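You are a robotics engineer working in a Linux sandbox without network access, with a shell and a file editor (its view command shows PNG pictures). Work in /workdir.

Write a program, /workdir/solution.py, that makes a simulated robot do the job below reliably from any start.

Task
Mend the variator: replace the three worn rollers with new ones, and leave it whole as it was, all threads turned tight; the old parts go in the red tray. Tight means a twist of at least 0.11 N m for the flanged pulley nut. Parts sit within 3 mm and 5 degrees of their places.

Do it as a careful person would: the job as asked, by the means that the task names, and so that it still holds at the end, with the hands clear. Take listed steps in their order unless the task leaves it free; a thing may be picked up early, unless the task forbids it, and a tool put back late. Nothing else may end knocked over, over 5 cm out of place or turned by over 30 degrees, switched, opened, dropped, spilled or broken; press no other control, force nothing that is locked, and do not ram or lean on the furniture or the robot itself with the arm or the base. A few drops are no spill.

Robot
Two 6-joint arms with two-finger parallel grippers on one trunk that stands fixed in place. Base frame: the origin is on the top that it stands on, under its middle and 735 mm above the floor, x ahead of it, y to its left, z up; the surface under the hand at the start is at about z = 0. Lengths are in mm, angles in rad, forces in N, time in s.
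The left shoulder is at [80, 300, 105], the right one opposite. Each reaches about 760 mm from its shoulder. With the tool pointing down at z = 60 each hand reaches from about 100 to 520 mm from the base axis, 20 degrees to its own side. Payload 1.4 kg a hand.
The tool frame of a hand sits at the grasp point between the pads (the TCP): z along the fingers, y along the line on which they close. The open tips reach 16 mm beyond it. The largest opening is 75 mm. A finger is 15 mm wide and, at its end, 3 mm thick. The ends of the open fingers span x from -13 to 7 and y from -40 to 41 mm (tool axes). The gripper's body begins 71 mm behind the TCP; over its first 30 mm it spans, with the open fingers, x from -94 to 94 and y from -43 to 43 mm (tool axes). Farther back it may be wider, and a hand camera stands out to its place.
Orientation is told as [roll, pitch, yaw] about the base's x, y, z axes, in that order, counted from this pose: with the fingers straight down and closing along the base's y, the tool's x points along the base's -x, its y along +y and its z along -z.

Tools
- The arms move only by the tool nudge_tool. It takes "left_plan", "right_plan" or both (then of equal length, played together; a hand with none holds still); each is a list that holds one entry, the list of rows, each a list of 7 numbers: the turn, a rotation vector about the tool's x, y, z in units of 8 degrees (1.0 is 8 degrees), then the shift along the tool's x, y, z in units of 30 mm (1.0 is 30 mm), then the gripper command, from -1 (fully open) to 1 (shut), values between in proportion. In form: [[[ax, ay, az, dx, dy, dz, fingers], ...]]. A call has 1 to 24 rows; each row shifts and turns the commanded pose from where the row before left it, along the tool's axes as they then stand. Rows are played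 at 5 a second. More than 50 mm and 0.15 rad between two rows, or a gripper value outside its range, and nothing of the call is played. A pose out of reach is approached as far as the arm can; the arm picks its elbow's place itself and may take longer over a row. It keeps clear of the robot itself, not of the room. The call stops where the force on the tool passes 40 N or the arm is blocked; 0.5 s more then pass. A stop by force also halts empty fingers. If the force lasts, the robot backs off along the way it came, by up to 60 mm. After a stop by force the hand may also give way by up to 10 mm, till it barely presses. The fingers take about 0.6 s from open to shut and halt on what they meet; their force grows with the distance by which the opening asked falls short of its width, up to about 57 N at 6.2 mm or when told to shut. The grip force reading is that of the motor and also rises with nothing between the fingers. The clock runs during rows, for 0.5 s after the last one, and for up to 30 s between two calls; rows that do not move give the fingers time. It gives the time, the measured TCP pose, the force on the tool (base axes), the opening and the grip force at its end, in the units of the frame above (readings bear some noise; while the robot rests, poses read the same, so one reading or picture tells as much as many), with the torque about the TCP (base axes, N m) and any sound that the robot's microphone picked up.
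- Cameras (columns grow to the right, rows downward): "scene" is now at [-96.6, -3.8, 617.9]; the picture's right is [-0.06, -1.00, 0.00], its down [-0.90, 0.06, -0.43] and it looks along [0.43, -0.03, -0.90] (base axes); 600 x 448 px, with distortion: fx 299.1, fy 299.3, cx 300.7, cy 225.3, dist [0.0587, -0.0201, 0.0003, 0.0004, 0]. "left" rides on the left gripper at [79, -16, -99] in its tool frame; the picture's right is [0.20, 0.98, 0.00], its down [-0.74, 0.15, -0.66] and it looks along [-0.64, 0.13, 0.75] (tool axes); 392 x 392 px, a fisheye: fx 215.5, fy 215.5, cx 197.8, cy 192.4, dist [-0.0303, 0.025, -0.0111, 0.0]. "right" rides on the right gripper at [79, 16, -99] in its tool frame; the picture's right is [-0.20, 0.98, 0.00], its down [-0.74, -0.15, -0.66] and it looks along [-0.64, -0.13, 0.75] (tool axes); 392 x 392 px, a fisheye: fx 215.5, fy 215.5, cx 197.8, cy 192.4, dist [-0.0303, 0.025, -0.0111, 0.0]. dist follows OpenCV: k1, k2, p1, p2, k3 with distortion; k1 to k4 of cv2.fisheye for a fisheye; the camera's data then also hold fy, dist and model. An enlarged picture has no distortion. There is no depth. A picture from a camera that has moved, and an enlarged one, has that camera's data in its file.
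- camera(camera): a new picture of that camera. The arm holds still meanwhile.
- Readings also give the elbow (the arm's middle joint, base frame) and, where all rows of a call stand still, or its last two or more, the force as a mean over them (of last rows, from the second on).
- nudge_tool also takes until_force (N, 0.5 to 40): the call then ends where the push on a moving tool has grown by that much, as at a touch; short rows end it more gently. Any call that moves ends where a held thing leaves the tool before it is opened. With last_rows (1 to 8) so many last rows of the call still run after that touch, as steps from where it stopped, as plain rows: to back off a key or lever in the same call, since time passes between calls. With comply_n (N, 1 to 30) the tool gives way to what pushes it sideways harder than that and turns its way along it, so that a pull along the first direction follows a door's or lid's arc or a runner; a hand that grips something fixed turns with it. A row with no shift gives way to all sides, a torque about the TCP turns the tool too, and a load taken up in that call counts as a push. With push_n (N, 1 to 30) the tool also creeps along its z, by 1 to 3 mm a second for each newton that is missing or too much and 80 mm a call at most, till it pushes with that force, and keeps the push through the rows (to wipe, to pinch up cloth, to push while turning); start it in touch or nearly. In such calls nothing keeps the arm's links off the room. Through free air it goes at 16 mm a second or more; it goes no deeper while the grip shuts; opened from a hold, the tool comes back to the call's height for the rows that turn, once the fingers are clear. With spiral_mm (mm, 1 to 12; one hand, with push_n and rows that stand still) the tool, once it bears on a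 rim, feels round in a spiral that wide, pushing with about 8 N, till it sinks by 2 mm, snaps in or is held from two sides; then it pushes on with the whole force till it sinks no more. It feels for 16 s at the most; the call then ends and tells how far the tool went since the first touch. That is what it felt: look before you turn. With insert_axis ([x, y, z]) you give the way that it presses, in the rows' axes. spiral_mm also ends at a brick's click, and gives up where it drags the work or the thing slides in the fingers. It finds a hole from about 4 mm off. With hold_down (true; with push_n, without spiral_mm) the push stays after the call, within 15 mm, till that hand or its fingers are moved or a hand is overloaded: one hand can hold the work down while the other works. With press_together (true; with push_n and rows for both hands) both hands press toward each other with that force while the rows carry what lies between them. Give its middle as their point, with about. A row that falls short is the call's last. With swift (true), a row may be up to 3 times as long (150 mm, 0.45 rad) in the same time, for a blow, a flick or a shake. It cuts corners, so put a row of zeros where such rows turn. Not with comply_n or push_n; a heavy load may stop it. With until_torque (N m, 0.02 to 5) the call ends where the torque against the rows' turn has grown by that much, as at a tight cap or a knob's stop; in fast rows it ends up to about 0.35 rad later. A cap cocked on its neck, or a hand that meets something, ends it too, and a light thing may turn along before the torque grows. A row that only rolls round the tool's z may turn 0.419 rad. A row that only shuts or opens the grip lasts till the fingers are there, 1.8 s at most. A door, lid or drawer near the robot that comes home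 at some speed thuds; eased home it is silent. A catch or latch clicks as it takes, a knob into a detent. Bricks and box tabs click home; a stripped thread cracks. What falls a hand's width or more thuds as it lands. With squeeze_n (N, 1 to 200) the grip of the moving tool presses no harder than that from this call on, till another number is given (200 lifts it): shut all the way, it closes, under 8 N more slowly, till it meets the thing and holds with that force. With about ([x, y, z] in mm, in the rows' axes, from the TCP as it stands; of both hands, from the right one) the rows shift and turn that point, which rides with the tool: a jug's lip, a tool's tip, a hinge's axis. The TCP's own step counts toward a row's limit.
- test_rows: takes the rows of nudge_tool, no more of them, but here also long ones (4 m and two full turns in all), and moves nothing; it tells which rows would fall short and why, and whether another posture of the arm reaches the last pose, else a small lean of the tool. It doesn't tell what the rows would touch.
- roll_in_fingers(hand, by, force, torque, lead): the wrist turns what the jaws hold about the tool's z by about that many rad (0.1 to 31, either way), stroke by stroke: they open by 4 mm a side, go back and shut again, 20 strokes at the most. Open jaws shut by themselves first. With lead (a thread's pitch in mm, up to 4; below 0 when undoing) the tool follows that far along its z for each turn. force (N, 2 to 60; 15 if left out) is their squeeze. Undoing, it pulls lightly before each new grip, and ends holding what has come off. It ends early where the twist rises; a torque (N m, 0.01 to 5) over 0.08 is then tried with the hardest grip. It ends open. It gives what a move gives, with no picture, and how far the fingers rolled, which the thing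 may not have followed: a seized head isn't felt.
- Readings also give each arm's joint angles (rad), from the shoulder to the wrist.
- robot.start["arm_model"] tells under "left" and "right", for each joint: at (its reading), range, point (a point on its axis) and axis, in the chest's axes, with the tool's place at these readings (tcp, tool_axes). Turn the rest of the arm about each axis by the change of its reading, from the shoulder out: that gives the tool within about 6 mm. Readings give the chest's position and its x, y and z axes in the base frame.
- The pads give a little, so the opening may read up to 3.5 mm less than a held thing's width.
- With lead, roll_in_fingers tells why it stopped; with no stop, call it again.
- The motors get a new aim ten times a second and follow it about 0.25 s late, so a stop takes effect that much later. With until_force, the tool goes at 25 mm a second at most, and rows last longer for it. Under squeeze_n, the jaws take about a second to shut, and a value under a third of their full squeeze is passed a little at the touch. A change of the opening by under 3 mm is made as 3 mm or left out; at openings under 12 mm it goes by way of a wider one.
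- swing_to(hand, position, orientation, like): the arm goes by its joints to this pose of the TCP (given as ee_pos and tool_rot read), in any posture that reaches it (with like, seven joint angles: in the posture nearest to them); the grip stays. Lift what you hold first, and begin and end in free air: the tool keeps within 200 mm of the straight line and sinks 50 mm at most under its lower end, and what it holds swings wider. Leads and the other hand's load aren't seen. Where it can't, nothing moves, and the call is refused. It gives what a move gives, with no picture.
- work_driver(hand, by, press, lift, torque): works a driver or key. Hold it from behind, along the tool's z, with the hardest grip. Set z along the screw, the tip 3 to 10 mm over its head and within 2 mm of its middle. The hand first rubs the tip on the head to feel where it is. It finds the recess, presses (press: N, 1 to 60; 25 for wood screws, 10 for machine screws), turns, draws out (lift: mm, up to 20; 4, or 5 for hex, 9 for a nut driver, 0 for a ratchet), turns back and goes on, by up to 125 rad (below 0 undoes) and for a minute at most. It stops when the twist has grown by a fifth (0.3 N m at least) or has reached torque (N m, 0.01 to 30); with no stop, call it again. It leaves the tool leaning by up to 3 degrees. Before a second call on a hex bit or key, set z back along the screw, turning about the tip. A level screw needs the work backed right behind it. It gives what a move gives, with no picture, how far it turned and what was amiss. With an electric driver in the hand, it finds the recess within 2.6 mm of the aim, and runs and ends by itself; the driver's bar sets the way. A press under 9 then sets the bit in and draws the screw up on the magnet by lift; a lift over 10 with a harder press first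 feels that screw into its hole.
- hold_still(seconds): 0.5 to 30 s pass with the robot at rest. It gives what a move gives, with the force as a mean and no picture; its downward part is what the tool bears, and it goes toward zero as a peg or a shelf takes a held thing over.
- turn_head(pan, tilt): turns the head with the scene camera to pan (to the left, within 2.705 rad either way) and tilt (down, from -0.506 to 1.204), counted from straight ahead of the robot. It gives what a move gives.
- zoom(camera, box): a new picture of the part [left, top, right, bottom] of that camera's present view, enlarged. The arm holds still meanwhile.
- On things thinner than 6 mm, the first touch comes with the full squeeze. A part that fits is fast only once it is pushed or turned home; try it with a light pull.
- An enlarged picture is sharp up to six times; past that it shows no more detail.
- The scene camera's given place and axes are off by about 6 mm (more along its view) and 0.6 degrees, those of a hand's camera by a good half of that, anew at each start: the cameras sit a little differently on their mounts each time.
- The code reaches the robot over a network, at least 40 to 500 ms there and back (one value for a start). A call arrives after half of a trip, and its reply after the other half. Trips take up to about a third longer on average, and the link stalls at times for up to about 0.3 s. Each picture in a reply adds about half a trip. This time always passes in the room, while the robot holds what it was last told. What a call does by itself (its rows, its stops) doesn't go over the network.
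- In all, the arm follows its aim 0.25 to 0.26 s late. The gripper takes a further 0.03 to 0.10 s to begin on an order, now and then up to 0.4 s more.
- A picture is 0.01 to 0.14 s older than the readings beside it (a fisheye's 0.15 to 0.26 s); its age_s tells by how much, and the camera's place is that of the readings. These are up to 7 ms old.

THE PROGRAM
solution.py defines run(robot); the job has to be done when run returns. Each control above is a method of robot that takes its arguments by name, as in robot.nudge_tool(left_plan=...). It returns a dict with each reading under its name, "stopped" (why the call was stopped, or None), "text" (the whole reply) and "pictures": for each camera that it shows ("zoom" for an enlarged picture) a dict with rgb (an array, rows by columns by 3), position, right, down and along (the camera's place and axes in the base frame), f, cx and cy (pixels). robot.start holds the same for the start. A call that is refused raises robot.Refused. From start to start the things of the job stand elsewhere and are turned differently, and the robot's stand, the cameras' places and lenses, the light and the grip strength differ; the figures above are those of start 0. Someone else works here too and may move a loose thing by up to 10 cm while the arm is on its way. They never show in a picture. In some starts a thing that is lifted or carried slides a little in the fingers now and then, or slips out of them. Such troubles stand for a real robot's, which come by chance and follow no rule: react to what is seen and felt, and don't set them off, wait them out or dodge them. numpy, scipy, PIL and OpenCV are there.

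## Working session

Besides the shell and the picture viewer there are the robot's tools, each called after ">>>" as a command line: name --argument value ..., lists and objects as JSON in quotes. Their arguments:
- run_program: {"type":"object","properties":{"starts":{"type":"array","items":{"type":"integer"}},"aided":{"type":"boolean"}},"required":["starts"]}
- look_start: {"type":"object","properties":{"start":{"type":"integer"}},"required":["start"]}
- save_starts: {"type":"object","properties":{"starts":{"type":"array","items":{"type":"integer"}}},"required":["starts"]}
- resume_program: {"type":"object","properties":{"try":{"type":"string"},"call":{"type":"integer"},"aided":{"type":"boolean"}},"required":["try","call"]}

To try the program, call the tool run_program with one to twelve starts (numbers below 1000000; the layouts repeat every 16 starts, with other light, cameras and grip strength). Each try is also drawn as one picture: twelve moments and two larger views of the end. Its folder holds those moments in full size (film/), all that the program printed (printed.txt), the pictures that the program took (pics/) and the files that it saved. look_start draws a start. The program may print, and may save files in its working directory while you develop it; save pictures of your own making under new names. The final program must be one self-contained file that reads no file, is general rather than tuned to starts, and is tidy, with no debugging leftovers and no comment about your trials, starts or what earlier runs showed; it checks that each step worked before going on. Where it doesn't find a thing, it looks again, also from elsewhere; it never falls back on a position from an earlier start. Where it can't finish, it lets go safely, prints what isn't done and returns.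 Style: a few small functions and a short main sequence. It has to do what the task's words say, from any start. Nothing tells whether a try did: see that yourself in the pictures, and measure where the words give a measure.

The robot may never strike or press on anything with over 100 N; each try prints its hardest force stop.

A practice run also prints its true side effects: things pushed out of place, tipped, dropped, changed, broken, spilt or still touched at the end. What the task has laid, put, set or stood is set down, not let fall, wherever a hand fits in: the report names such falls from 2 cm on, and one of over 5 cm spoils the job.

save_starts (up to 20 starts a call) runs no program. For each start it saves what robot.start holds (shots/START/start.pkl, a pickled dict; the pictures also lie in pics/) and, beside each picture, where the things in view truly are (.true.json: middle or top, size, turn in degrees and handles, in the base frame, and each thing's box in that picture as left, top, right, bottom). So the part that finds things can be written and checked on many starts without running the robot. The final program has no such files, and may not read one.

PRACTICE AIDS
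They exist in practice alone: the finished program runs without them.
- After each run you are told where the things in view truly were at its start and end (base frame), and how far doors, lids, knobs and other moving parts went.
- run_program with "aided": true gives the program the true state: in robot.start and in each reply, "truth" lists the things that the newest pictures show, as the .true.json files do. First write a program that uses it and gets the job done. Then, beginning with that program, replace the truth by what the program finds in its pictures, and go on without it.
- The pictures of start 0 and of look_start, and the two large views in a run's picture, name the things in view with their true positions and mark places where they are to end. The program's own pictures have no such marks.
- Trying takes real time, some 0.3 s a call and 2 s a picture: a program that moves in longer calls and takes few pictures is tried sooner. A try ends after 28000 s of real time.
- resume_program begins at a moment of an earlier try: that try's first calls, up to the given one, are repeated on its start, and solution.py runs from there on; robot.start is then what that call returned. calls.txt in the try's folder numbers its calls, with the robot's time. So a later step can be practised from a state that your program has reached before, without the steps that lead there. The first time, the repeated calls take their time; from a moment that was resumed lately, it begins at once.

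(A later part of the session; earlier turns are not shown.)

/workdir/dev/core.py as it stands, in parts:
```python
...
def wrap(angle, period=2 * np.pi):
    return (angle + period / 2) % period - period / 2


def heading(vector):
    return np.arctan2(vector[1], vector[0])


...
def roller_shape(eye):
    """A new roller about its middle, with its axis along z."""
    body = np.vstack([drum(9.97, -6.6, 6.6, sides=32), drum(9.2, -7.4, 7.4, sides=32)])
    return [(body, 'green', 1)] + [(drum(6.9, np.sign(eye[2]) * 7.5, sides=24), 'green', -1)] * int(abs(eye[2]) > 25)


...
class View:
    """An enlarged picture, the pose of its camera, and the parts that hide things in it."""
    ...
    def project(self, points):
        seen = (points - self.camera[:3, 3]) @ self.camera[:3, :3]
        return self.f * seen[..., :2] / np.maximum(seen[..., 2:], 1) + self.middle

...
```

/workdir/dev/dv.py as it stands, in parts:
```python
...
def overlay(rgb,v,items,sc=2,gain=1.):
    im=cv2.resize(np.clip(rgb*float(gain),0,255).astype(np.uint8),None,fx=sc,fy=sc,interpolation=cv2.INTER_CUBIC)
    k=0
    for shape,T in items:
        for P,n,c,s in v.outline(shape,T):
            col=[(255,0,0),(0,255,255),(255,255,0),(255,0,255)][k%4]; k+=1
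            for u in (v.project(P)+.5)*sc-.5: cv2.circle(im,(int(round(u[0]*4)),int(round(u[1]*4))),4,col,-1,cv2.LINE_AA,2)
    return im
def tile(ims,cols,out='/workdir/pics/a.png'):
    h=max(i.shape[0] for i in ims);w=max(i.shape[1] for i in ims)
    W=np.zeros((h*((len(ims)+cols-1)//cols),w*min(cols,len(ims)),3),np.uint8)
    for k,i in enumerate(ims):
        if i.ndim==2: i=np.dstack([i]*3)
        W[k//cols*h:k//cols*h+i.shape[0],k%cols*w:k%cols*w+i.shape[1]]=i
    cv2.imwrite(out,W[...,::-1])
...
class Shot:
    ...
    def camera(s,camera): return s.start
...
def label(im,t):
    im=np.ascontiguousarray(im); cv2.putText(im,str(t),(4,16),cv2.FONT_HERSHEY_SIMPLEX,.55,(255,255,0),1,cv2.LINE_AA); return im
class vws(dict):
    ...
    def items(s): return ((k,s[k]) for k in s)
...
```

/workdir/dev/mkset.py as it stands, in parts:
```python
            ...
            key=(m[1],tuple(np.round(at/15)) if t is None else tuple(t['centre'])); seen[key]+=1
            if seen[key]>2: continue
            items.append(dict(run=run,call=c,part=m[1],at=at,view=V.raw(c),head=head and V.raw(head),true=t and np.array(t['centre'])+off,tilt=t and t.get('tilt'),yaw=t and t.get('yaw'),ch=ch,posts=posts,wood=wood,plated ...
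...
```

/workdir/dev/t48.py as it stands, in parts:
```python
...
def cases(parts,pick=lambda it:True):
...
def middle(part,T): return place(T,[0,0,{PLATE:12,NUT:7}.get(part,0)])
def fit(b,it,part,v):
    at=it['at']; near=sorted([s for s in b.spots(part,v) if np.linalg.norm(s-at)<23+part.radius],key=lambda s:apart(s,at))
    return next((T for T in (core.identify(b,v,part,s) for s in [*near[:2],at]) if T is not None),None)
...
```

View /workdir/pics/a.png

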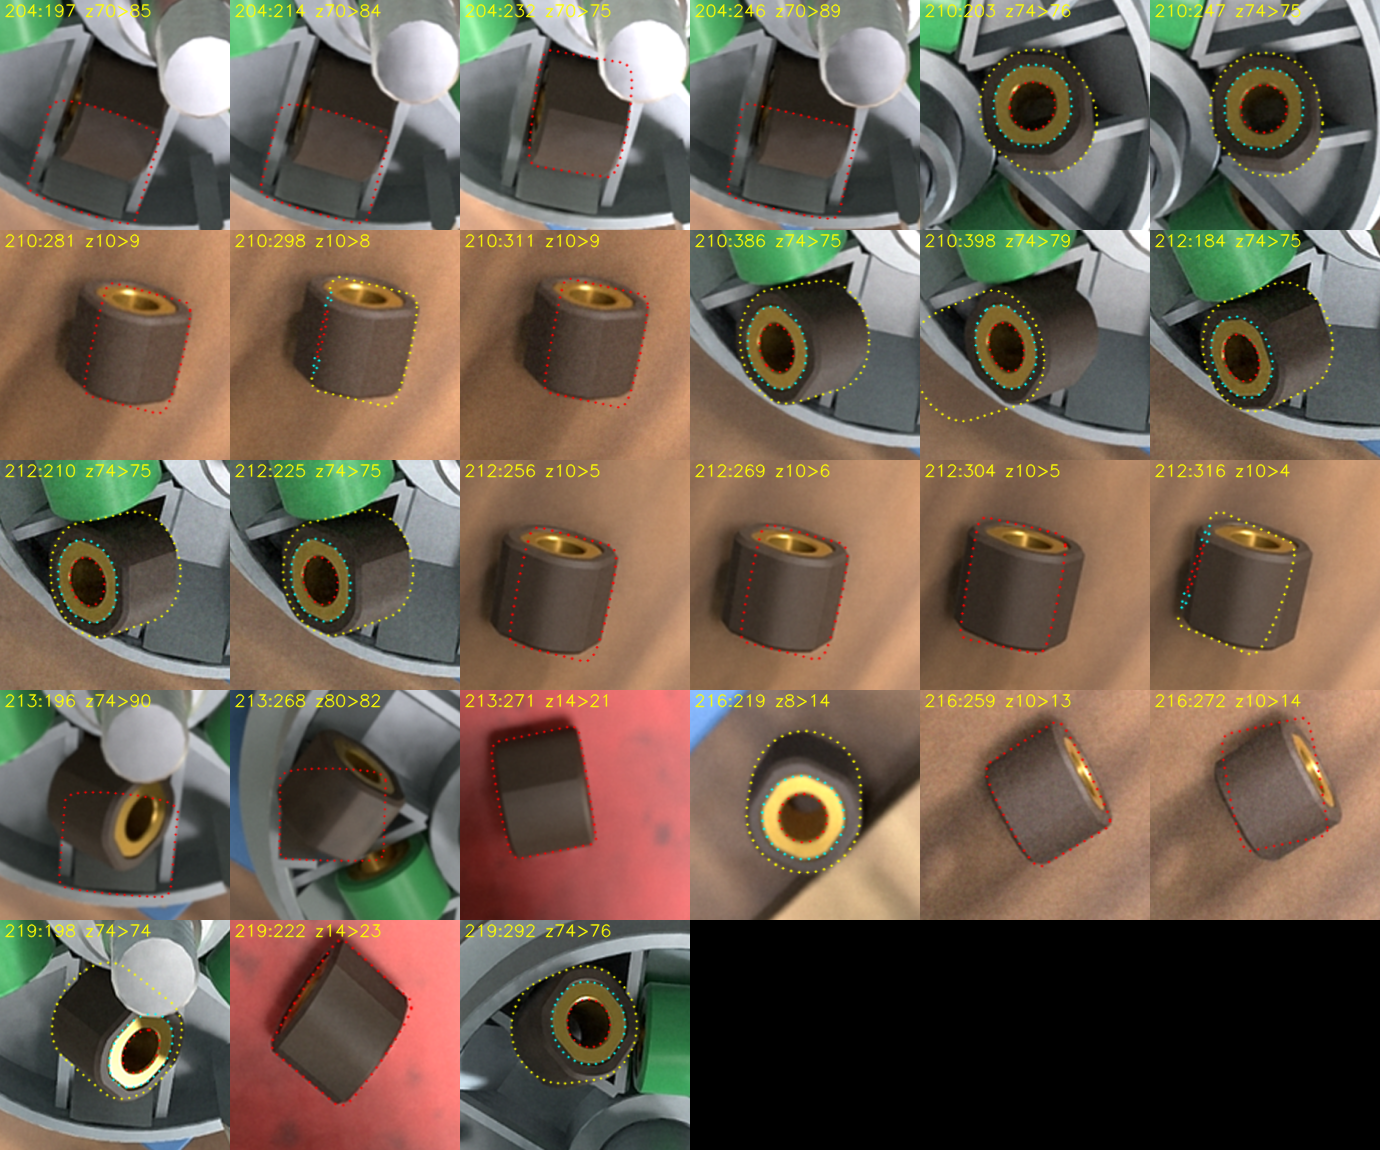

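```bash
cd /workdir/dev; sed -i 's/if seen\[key\]>2: continue/if seen[key]>3: continue/' mkset.py; python3 mkset.py 021_start11 023_start13 023_start16 023_start19 023_start22 023_start24 034_ 044_start204 045_ 2>&1 | tail -3; cat > t74.py <<'E'
import t48
from t48 import *
C=None
def load(name):
    return [(b,it,part) for b,it,part,v in cases([name])]
def view(v,k):
    rgb=cv2.resize(v.rgb,None,fx=1/k,fy=1/k,interpolation=cv2.INTER_AREA); s=rgb.shape[1]/v.rgb.shape[1]
    w=View(dict(rgb=rgb,f=v.f*s,cx=(v.middle[0]+.5)*s-.5,cy=(v.middle[1]+.5)*s-.5),v.camera,v.covers); w.rgb=rgb; return w
def judge(it,T):
    if it['true'] is None: return 'none','ok' if T is None else 'FALSE',0
    z=it['true'][2]; kind='cup' if z>55 else 'lie' if abs(z-10)<.6 or 13<z<21 else 'stand' if z<8.6 else 'other'
    if T is None: return kind,'MISS',0
    tilt=np.degrees(np.arccos(abs(T[2,2]).clip(0,1))); e=abs(np.degrees(wrap(heading(T[:3,2])-np.radians(it['yaw']+90),np.pi)))
    bad={'lie':tilt<80 or e>10,'stand':tilt>10}.get(kind,False) or np.linalg.norm(T[:3,3]-it['true'])>(8 if kind=='cup' else 11)
    return kind,'WRONG' if bad else 'ok',T[2,3]-z
def score(C,k=1,tag='',pics=False):
    R=collections.Counter(); Z=[]; t0=time.time(); ims=[]
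    for b,it,part in C:
        v=view(it['view'],k); T=fit(b,it,part,v); kind,res,dz=judge(it,T); R[kind+' '+res]+=1
        if res=='ok' and kind!='none': Z.append(dz)
        if pics and res!='ok':
            c=it['at'] if it['true'] is None else it['true']; sc=2*k; u=(v.project(c)+.5)*sc-.5; s=sc*v.f*22/np.linalg.norm(c-v.camera[:3,3])
            im=cv2.getRectSubPix(overlay(v.rgb,v,[] if T is None else [(part.shape,T)],sc,1.5),(int(2*s),int(2*s)),tuple(map(float,u)))
            ims.append(label(cv2.resize(im,(230,230),interpolation=cv2.INTER_AREA),f"{it['run'][-3:]}:{it['call']} {res[0]} z{c[2]:.0f}>{'-' if T is None else round(T[2,3])}"))
    print(tag,k,dict(sorted(R.items())),'dz %.1f+-%.1f'%(np.mean(Z),np.std(Z)),'%.0fs'%(time.time()-t0),flush=True)
    if ims: tile(ims[:18],6)
def mkshape(sign,size=0.96,colour='warm',ring='warm'):
    def shape(eye):
        body,*core_=roller_shape(eye)
        rings=[(c*[s,s,1],ring,g) for c,_,_ in core_ for s,g in ((1,1),(0.58,-1))]
        return [(body[0]*[size,size,1],colour,sign),*rings]
    return shape
if __name__=='__main__':
    C=load('worn roller')
    for sign,k in ((0,1),(-1,1),(-1,2),(-1,3)):
        WORN.shape=mkshape(sign); score(C,k,f'sign{sign}')
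E
python3 t74.py 2>&1 | tail
```

```text
021_start11 6; 023_start13 10; 023_start16 12; 023_start19 20; 023_start22 8; 023_start24 10; 034_start48 25; 034_start49 43; 034_start50 45; 034_start51 47; 034_start52 31; 034_start53 11; 044_start204 13; 045_start210 10; 045_start212 11; 045_start213 9; 045_start216 10; 045_start218 6; 045_start219 10; sign0 1 {'cup MISS': 11, 'cup WRONG': 7, 'cup ok': 13, 'lie MISS': 2, 'lie WRONG': 13, 'lie ok': 8, 'none FALSE': 4, 'none ok': 138, 'stand MISS': 2, 'stand ok': 6} dz 2.2+-2.8 143s
sign-1 1 {'cup MISS': 15, 'cup WRONG': 8, 'cup ok': 8, 'lie MISS': 2, 'lie WRONG': 4, 'lie ok': 17, 'none FALSE': 1, 'none ok': 141, 'stand MISS': 2, 'stand ok': 6} dz 2.8+-2.8 181s
sign-1 2 {'cup MISS': 12, 'cup WRONG': 9, 'cup ok': 10, 'lie MISS': 1, 'lie WRONG': 5, 'lie ok': 17, 'none FALSE': 12, 'none ok': 130, 'stand MISS': 2, 'stand ok': 6} dz 2.4+-2.0 119s
sign-1 3 {'cup MISS': 14, 'cup WRONG': 5, 'cup ok': 12, 'lie MISS': 1, 'lie WRONG': 13, 'lie ok': 9, 'none FALSE': 18, 'none ok': 124, 'stand MISS': 2, 'stand ok': 6} dz 1.7+-2.6 90s
```

```bash
cd /workdir; ls src dev | head -150; wc -l src/*.py
```

```text
dev:
__pycache__
base.py
build.py
core.py
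covsol.py
cupsol.py
devsol.py
dropsol.py
dv.py
ed.py
fit.py
heads.pkl
kin.py
loc.py
mastsol.py
mkset.py
mont.py
r128sol.py
reachsol.py
ressol.py
rp.py
set.pkl
src_v1
src_v2
src_v3a
src_v4a
src_v5a
sv.py
t1.py
t10.py
t11.py
t12.py
t13.py
t14.py
t15.py
t16.py
t17.py
t18.py
t19.py
t2.py
t20.py
t21.py
t22.py
t23.py
t24.py
t25.py
t26.py
t27.py
t28.py
t29.py
t3.py
t30.py
t31.py
t32.py
t33.py
t34.py
t35.py
t36.py
t37.py
t38.py
t39.py
t4.py
t40.py
t41.py
t42.py
t43.py
t44.py
t45.py
t46.py
t47.py
t48.py
t49.py
t5.py
t50.py
t51.py
t52.py
t53.py
t54.py
t55.py
t56.py
t57.py
t6.py
t60.py
t61.py
t62.py
t63.py
t64.py
t65.py
t66.py
t67.py
t68.py
t69.py
t7.py
t70.py
t71.py
t72.py
t73.py
t74.py
t8.py
t9.py
v1_solution.py
v2a.py
v2b.py
v3a.py
v4a.py
v5a.py
views.py
vis.py
worn.pkl

src:
a_geom.py
b_vision.py
c_hand.py
d_scene.py
e_carry.py
f_job.py
g_main.py
  107 src/a_geom.py
  286 src/b_vision.py
  293 src/c_hand.py
  211 src/d_scene.py
  283 src/e_carry.py
  333 src/f_job.py
   38 src/g_main.py
 1551 total
```

```bash
cd /workdir; python3 dev/build.py; cp dev/core.py solution.py; cat src/a_geom.py src/b_vision.py
```

```text
"""Mends a scooter variator: nut and ramp plate off, worn rollers out, new ones in, plate and nut back on.

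Lengths are in mm and angles in rad; poses are 4 x 4 matrices. The arms' readings are some millimetres and degrees
off, so each hand keeps an estimate of its error, which it renews whenever its camera sees the variator.
"""
import itertools
import re
from contextlib import suppress
from dataclasses import dataclass
from functools import cache

import cv2
import numpy as np
from scipy.ndimage import binary_fill_holes, map_coordinates
from scipy.spatial.transform import Rotation

UP = np.array([0., 0., 1.])
DOWN = np.diag([-1., 1., -1.])
TIP = 16.
RANDOM = np.random.default_rng(0)


class Mishap(Exception):
    """A try has failed; the step may look again and start anew."""


class Trouble(Exception):
    """A step has failed for good."""


# ---------------------------------------------------------------- poses

def turn(vector):
    return cv2.Rodrigues(np.asarray(vector, float))[0]


def pose(position=(0, 0, 0), rotation=np.eye(3)):
    T = np.eye(4)
    T[:3, :3], T[:3, 3] = rotation, position
    return T


def upright(position, yaw=0.):
    return pose(position, turn(yaw * UP))


def hand_pose(point, yaw, pitch=0., lean=0., short=0.):
    """The tool's pose with the fingertips this short of a point; pitch is about the line on which they close."""
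    return pose(point, turn(yaw * UP) @ turn([0, pitch, 0]) @ DOWN @ turn([lean, 0, 0])) @ pose([0, 0, -TIP - short])


def place(T, points):
    return np.asarray(points, float) @ T[:3, :3].T + T[:3, 3]


def moved(T, step):
    """T shifted by step[:3] and turned on the spot by step[3:], both in the base's axes."""
    step = np.r_[step, np.zeros(6 - len(step))]
    return pose(T[:3, 3] + step[:3], turn(step[3:]) @ T[:3, :3])


def step_to(A, B):
    return np.r_[B[:3, 3] - A[:3, 3], Rotation.from_matrix(B[:3, :3] @ A[:3, :3].T).as_rotvec()]


def stepped(poses, pace, swing):
    """The poses, with so many between them that no step is longer than pace or turns by more than swing."""
    way = [poses[0]]
    for A, B in itertools.pairwise(poses):
        whole = step_to(A, B)
        count = int(max(np.linalg.norm(whole[:3]) / pace, np.linalg.norm(whole[3:]) / swing)) + 1
        way += [moved(A, whole * (k + 1) / count) for k in range(count)]
    return way


def carried(offset):
    """The matrix that takes a small step of a body at one point to its step at another point, offset from it."""
    M = np.eye(6)
    M[:3, 3:] = np.cross(np.eye(3), offset).T
    return M


def wrap(angle, period=2 * np.pi):
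    return (angle + period / 2) % period - period / 2


def heading(vector):
    return np.arctan2(vector[1], vector[0])


def apart(a, b):
    """The distance between points as seen from above."""
    return np.linalg.norm(np.asarray(a)[..., :2] - np.asarray(b)[..., :2], axis=-1)


def flat(angle):
    return np.array([np.cos(angle), np.sin(angle), 0.])


def spread(*sigmas):
    return np.diag(np.square(sigmas))


def grid(*ranges):
    return np.array(list(itertools.product(*ranges)), float)


# ---------------------------------------------------------------- shapes
# A shape is a list of convex parts, each covering those before it: (corners, colour, sign). The sign tells whether
# the part shows more (1) or less (-1) of the colour than what lies around it, or either (0); a part without a colour
# only covers. A shape may also be a function that gives such a list for the place from which it is seen.

def drum(radius, *heights, at=(0, 0), sides=48):
    angles = np.arange(sides) * 2 * np.pi / sides
    return np.array([[at[0] + radius * np.cos(a), at[1] + radius * np.sin(a), z] for z in heights for a in angles])


# A finger's cross-sections in the tool's frame: z, least x, most x, thickness.
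FINGER = np.array([(16, -5.1, 4.5, 3), (15.5, -5.5, 6.3, 3), (-9, -25.3, 7.5, 6.5), (-29, -44, 9, 15),
                   (-41, -62, 10, 20), (-52, -98, 11, 25), (-68, -98, 11, 26)])


def fingers(opening):
    """The corners of the two fingers' convex pieces in the tool's frame, beginning with their ends."""
    pieces = [np.array([(x, opening / 2 + y, z) for z, *xs, thick in FINGER[a:b] for x in xs for y in (0.15, thick)])
              for a, b in ((0, 3), (2, 5), (4, 7))]
    return [piece * [1, side, 1] for piece in pieces for side in (-1, 1)]


@cache
def hand_points(opening, above=0):
    """Points all over the fingers from this far above their tips, the gripper's body and its camera."""
    cuts = [[np.interp(-z, -FINGER[:, 0], column) for column in FINGER.T] for z in np.arange(TIP - above, -68, -3)]
    finger = np.vstack([grid(np.linspace(low, high, int(high - low) // 5 + 2), np.linspace(0, thick, 3), [z])
                        for z, low, high, thick in cuts]) + [0, opening / 2, 0]
    body = grid(np.linspace(-94, 15, 12), np.linspace(-43, 43, 9), (-68, -100))
    camera = grid(np.linspace(64, 100, 6), np.linspace(-32, 32, 9), (-86, -118))
    return np.vstack([finger, finger * [1, -1, 1], body, camera])


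def around(count, parts):
    """The parts, repeated evenly round the z axis."""
    return [(place(upright((0, 0, 0), k * 2 * np.pi / count), corners), colour, sign)
            for corners, colour, sign in parts for k in range(count)]


def roller_shape(eye):
    """A new roller about its middle, with its axis along z."""
    body = np.vstack([drum(9.97, -6.6, 6.6, sides=32), drum(9.2, -7.4, 7.4, sides=32)])
    return [(body, 'green', 1)] + [(drum(6.9, np.sign(eye[2]) * 7.5, sides=24), 'green', -1)] * int(abs(eye[2]) > 25)


def worn_shape(eye):
    body, *core = roller_shape(eye)
    rings = [(corners * [size, size, 1], 'warm', sign) for corners, _, _ in core for size, sign in ((1, 1), (0.58, -1))]
    return [(body[0] * [0.96, 0.96, 1], 'warm', 0), *rings]


def nut_shape(eye):
    """The nut, standing on its flange."""
    flange, hexagon = (drum(13.6, 0.3, 1.7), 'brass', 1), (drum(10.97, 2, 14, sides=6), 'light', 0)
    if eye[2] < 0:
        return [hexagon, flange, (drum(6.2, 0), 'light', 0)]
    return [flange, hexagon, (drum(10.97, 14, sides=6), 'light', 0), (drum(6.2, 14), 'light', 0)]


def plate_shape(eye):
    """The ramp plate, lying on its rim, with its three slots and the guides beside them."""
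    rim, bore = (drum(47.6, 0.3, 2.4), 'steel', 1), (drum(7.9, 23.3 if eye[2] > 0 else 10), 'light', 0)
    if eye[2] < 0:
        return [rim, bore, *around(3, [(grid((39, 47.5), (-6, 6), [1]), 'light', 0)])]
    guide = np.vstack([grid((39, 47.7), [3], (0, 6.2)), grid((39, 47.7), [6], [6.2]), [(39, 6, 5), (47.7, 6, 2.4)]])
    return [rim, (drum(14, 12, 24), None, 0), bore, *around(3, [(grid((39, 49), (-3.1, 3.1), [4]), 'steel', -1)]),
            *around(3, [(guide * [1, side, 1], 'light', 0) for side in (-1, 1)])]


CHANNEL_R, CHANNEL_Z, PLATE_Z, NUT_Z, SHAFT_Z, PITCH = 29.5, 70., 77., 101., 114., 1.25
THREAD_Z = 109.  # the nut's foot where its thread takes
NUT_GRIP, HUB_GRIP = 6.5, 14.5  # the fingertips' height above the foot of the nut and of the plate
SPARE = 14.  # by how much the fingers open wider than a part
TIGHT = 0.3  # N m as read: the 0.11 that is asked, with room for the wrist's friction
LYING = pose(rotation=turn([np.pi / 2, 0, 0]))
VARIATOR = [(grid((-70, 70), (-70, 70), (0, 8)), 'blue', 1),
            *[(drum(5.3, 10, 12.4, at=at, sides=12), 'blue', -1) for at in grid((-59, 59), (-59, 59))],
            (drum(57.5, 32), None, 0), (drum(57.5, 57.3), 'light', 1), (drum(50.85, 73.25), 'light', 1),
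            (drum(47.7, 79.4), None, 0), (drum(14, 90, 115), None, 0)]
SHAFT = [(drum(11, 70, 88), None, 0), (drum(7, 88, SHAFT_Z), None, 0)]
WALLS = [(place(upright((0, 0, 0), np.pi / 6), grid((20, 45), (8.7 * side, 10.9 * side), [69.5])), 'light', 0)
         for side in (-1, 1)]
RIBS = [*around(6, WALLS), *SHAFT]
LEAN = 0.31  # how far the mast's column leans back for each mm of height
MAST = [(drum(52, 0, 25), 'blue', 1), (np.vstack([drum(24, 70), drum(24, 400, at=(-330 * LEAN, 0))]), None, 0)]
POSTS = [*around(3, [(grid((40, 48), (-1.75, 1.75), (74, 87)), 'light', 0)]), *SHAFT]


@dataclass(eq=False)
class Part:
    """A thing that is carried. Its own z axis is the one that it is round about."""
    name: str
    shape: object
    hull: np.ndarray  # points that enclose it
    radius: float
    width: float  # what the fingers read when they hold it for the work
    tilts: tuple  # how its axis may lean when it lies loose, beginning with the way that it should
    period: float  # the turn about its axis after which it looks the same; 0 if it is round
    tint: tuple  # the least and the most blue and green that it shows, beyond the table's
    aside: tuple  # about where it is laid down for a while, on the left hand's side

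    def matches(self, tones):
        return ((tones[..., :2] > self.tint[0]) & (tones[..., :2] < self.tint[1])).all(-1)


NEW = Part('new roller', roller_shape, drum(10, -7.5, 7.5), radius=12, width=14.4,
           tilts=(np.pi / 2, 0, 0.5, 1.05), period=0, tint=((-9, 0.28), (9, 9)), aside=(140, 120))
WORN = Part('worn roller', worn_shape, NEW.hull, radius=12, width=14.4,
            tilts=NEW.tilts, period=0, tint=((-0.4, -0.12), (0.4, 0.2)), aside=(140, 120))
NUT = Part('nut', nut_shape, np.vstack([drum(13.6, 0, 2), drum(11, 14)]), radius=14, width=18.3,
           tilts=(0, 0.45, 1.85, 2.7, np.pi), period=np.pi / 3, tint=((-9, 0.09), (-0.03, 0.42)), aside=(280, 280))
PLATE = Part('ramp plate', plate_shape, np.vstack([drum(47.6, 0, 6), drum(14, 24)]), radius=48, width=27.6,
             tilts=(0, 0.25, 0.6, 1.0), period=2 * np.pi / 3, tint=((0.38, -0.03), (0.8, 0.1)), aside=(140, 90))


def squared(held):
    """A part's pose in the hand, once the pads have centred it and turned it square to them."""
    across = np.sign(held[1, 2]) * UP if abs(held[1, 2]) > 0.7 else flat(heading(held[1, :3]))
    return pose(held[:3, 3] * [1, 0, 1], turn(np.cross(held[:3, :3] @ across, [0, 1, 0])) @ held[:3, :3])


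def turns_of(part, T):
    """The part's pose T, turned in small steps about its own axis."""
    return [T @ upright((0, 0, 0), angle) for angle in np.arange(-0.5, 0.5, 0.1 if part is NUT else 0.04) * part.period]


# ---------------------------------------------------------------- pictures

def signed(sign, values):
    return sign * values if sign else np.abs(values)


class View:
    """An enlarged picture, the pose of its camera, and the parts that hide things in it."""

    def __init__(self, picture, camera, covers=()):
        self.camera, self.covers = camera, list(covers)
        self.f, self.middle = picture['f'], np.array([picture['cx'], picture['cy']])
        r, g, b = cv2.GaussianBlur(picture['rgb'].astype(np.float32), (0, 0), 0.7).transpose(2, 0, 1)
        self.colours = dict(light=(r + g + b) / 3, blue=b - r, green=g - (r + b) / 2, warm=r,
                            steel=-1.5 * abs(b - r) - g / 2, brass=390 * (g - b) / (r + g + b + 60))
        self.size = np.array(r.shape[::-1])

    def project(self, points):
        seen = (points - self.camera[:3, 3]) @ self.camera[:3, :3]
        return self.f * seen[..., :2] / np.maximum(seen[..., 2:], 1) + self.middle

    def point_at(self, pixel, height):
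        ray = self.camera[:3, :3] @ np.r_[(np.asarray(pixel) - self.middle) / self.f, 1]
        return self.camera[:3, 3] + ray * (height - self.camera[2, 3]) / min(ray[2], -0.01)

    def sample(self, colour, pixels):
        return map_coordinates(self.colours[colour], [pixels[..., 1], pixels[..., 0]], order=1, mode='nearest')

    def share(self, colour, points):
        pixels = self.project(points)
        return self.sample(colour, pixels) / (self.sample('light', pixels) + 8)

    def tones(self, points):
        """The shares of blue and green and the logarithm of the light on a grid of points."""
        blue, green = self.share('blue', points), self.share('green', points)
        light = np.log(self.sample('light', self.project(points)) + 8)
        return cv2.GaussianBlur(np.dstack([blue, green, light]), (0, 0), 0.8)

    def shows(self, points, covers=()):
        """Which of the points are in the picture and not behind a cover."""
        hidden = np.zeros(self.size[::-1], np.uint8)
        for cover in [*self.covers, *covers]:
            cv2.fillConvexPoly(hidden, self.hull(cover)[1].round().astype(np.int32), 1)
        pixels, ahead = self.project(points), (points - self.camera[:3, 3]) @ self.camera[:3, 2] > 1
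        return ahead & self.holds(pixels) & (map_coordinates(hidden, [pixels[..., 1], pixels[..., 0]], order=0) == 0)

    def holds(self, pixels, margin=3):
        return ((pixels >= margin) & (pixels < self.size - 1 - margin)).all(-1)

    def hull(self, corners):
        pixels = self.project(corners).clip(-2e4, 2e4)
        order = cv2.convexHull(pixels.astype(np.float32), returnPoints=False)[:, 0]
        return corners[order], pixels[order]

    def outline(self, shape, T, spacing=5):
        """The shape's visible edges: for each part its points, their outward pixel normals, colour and sign."""
        hidden, edges = np.zeros(self.size[::-1], np.uint8), []
        shape = shape(place(np.linalg.inv(T), self.camera[:3, 3])) if callable(shape) else shape
        parts = [(place(T, corners), colour, sign) for corners, colour, sign in shape]
        for corners, colour, sign in reversed(parts + [(cover, None, 0) for cover in self.covers]):
            ends, pixels = self.hull(corners)
            if colour:
                sides = np.roll(pixels, -1, 0) - pixels
                run = np.r_[0, np.cumsum(np.linalg.norm(sides, axis=1))]
                at = np.interp(np.arange(0.5, run[-1], max(spacing, run[-1] / 400)), run, np.arange(len(run)))
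                k = at.astype(int)
                points = ends[k] + (at - k)[:, None] * (np.roll(ends, -1, 0) - ends)[k]
                normals = sides[k][:, ::-1] * [1, -1] / np.diff(run)[k, None]
                u = self.project(points)
                free = self.holds(u)
                free[free] = hidden[tuple(u[free].round().astype(int).T[::-1])] == 0
                edges.append((points[free], normals[free], colour, sign))
            cv2.fillConvexPoly(hidden, pixels.round().astype(np.int32), 1)
            cv2.polylines(hidden, [pixels.round().astype(np.int32)], True, 1, 4)
        return edges

    def contrast(self, colour, pixels, normals, gap):
        inner, outer = pixels - gap * normals, pixels + gap * normals
        level = (self.sample('light', inner) + self.sample('light', outer)) / 2 + 15
        return (self.sample(colour, inner) - self.sample(colour, outer)) / level

    def scores(self, shape, T, steps=np.zeros((1, 6)), gap=2.):
        """How well the shape's edges show, from -1 to 1, with T moved by each of the small steps."""
        marks = []
        for points, normals, colour, sign in self.outline(shape, T, 3 + gap):
            shifted = points + steps[:, None, :3] + np.cross(steps[:, None, 3:], points - T[:3, 3])
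            marks.append(np.tanh(3 * signed(sign, self.contrast(colour, self.project(shifted), normals, gap))))
        marks = np.concatenate(marks, 1)
        return marks.sum(1) / max(marks.shape[1], 10)

    def find(self, shape, guesses, doubt, tries=4):
        """Seeks the shape around the guesses, as far as their covariance allows. Gives what fit gives."""
        steps = RANDOM.multivariate_normal(np.zeros(6), 2 * doubt, 300 + 2000 // len(guesses))
        steps[0] = 0
        middle = guesses[0][:3, 3]
        gap = np.clip(0.3 * self.project(middle + steps[:, :3]).std(0).max(), 2, 14)
        marks = np.array([self.scores(shape, T, steps, gap) for T in guesses])
        reaches = [reach for reach in (18, 12, 8, 5) if reach < 2 * gap] + [3, 3, 2, 2]
        fits = [self.fit(shape, guesses[k], doubt, moved(guesses[k], steps[j]), reaches)
                for k, j in zip(*np.unravel_index(np.argsort(-marks, None)[:tries], marks.shape))]
        return max(fits, key=lambda fit: fit[2])

    def match(self, shape, T, reach):
        """Seeks each edge point of the shape within reach pixels: points, normals, pixels found, how many sought."""
        offsets = np.arange(-reach - 0.5, reach + 0.6, 0.5)
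        found, sought = [], 0
        for points, normals, colour, sign in self.outline(shape, T):
            line = self.project(points)[:, None] + offsets[:, None] * normals[:, None]
            rise = signed(sign, self.sample(colour, line - 0.5 * normals[:, None])
                          - self.sample(colour, line + 0.5 * normals[:, None]))
            k = np.argmax(rise * np.exp(-0.5 * (offsets / reach) ** 2), 1).clip(1, len(offsets) - 2)
            i = np.arange(len(k))
            before, peak, after = rise[i, k - 1], rise[i, k], rise[i, k + 1]
            fine = 0.25 * np.clip((before - after) / np.minimum(before - 2 * peak + after, -1e-6), -2, 2)
            pixels = line[i, k] + fine[:, None] * normals
            good = signed(sign, self.contrast(colour, pixels, normals, 1.5)) > 0.07
            good &= peak >= 0.9 * np.maximum(before, after)
            found.append((points[good], normals[good], pixels[good]))
            sought += len(points)
        return *map(np.concatenate, zip(*found)), sought

    def fit(self, shape, guess, doubt, start=None, reaches=(8, 5, 3, 2, 2)):
        """Lays the shape onto its edges, given a guess with its covariance: pose, covariance, share of edges met."""
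        T, prior = guess if start is None else start, np.linalg.inv(doubt)
        tiny = np.array([0.05] * 3 + [5e-4] * 3)
        for reach in reaches:
            points, normals, pixels, sought = self.match(shape, T, reach)
            own = place(np.linalg.inv(T), points)

            def misses(T):
                return ((self.project(place(T, own)) - pixels) * normals).sum(1)

            for _ in range(4):
                miss = misses(T)
                slope = np.array([misses(moved(T, step)) - miss for step in np.diag(tiny)]).T / tiny
                weight = 1 / (1 + (miss / max(0.4, reach / 5)) ** 2) / max(0.7, reach / 3) ** 2
                firmness = slope.T * weight @ slope + prior
                T = moved(T, np.linalg.solve(firmness, prior @ step_to(T, guess) - slope.T * weight @ miss))
        return T, np.linalg.inv(firmness), np.sum(np.abs(misses(T)) < 0.8 + self.f / 2000) / max(sought, 20)


def lens_pose(picture):
    axes = np.array([picture['right'], picture['down'], picture['along']], float).T
    return pose(picture['position'], Rotation.from_matrix(axes).as_matrix())


def enlarge(robot, name, camera, points):
    """An enlarged picture of the part of a camera's view that holds the points."""
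    lens = robot.start['pictures'][name]
    seen = place(np.linalg.inv(camera), points)
    off = np.linalg.norm(seen[:, :2], axis=1, keepdims=True) + 1e-9
    angle = np.arctan2(off, seen[:, 2:])
    radius = angle if lens.get('model') == 'fisheye' else np.tan(np.minimum(angle, 1.3))
    size = np.array(lens['rgb'].shape[1::-1])
    pixels = (lens['f'] * radius * seen[:, :2] / off + [lens['cx'], lens['cy']]).clip(0, size)
    extent = size * np.clip(max(np.ptp(pixels, axis=0) / size), 1 / 6, 1)
    corner = ((pixels.min(0) + pixels.max(0) - extent) / 2).clip(0, size - extent)
    return robot.zoom(camera=name, box=[int(v) for v in (*corner, *(corner + extent))])['pictures']['zoom']
```

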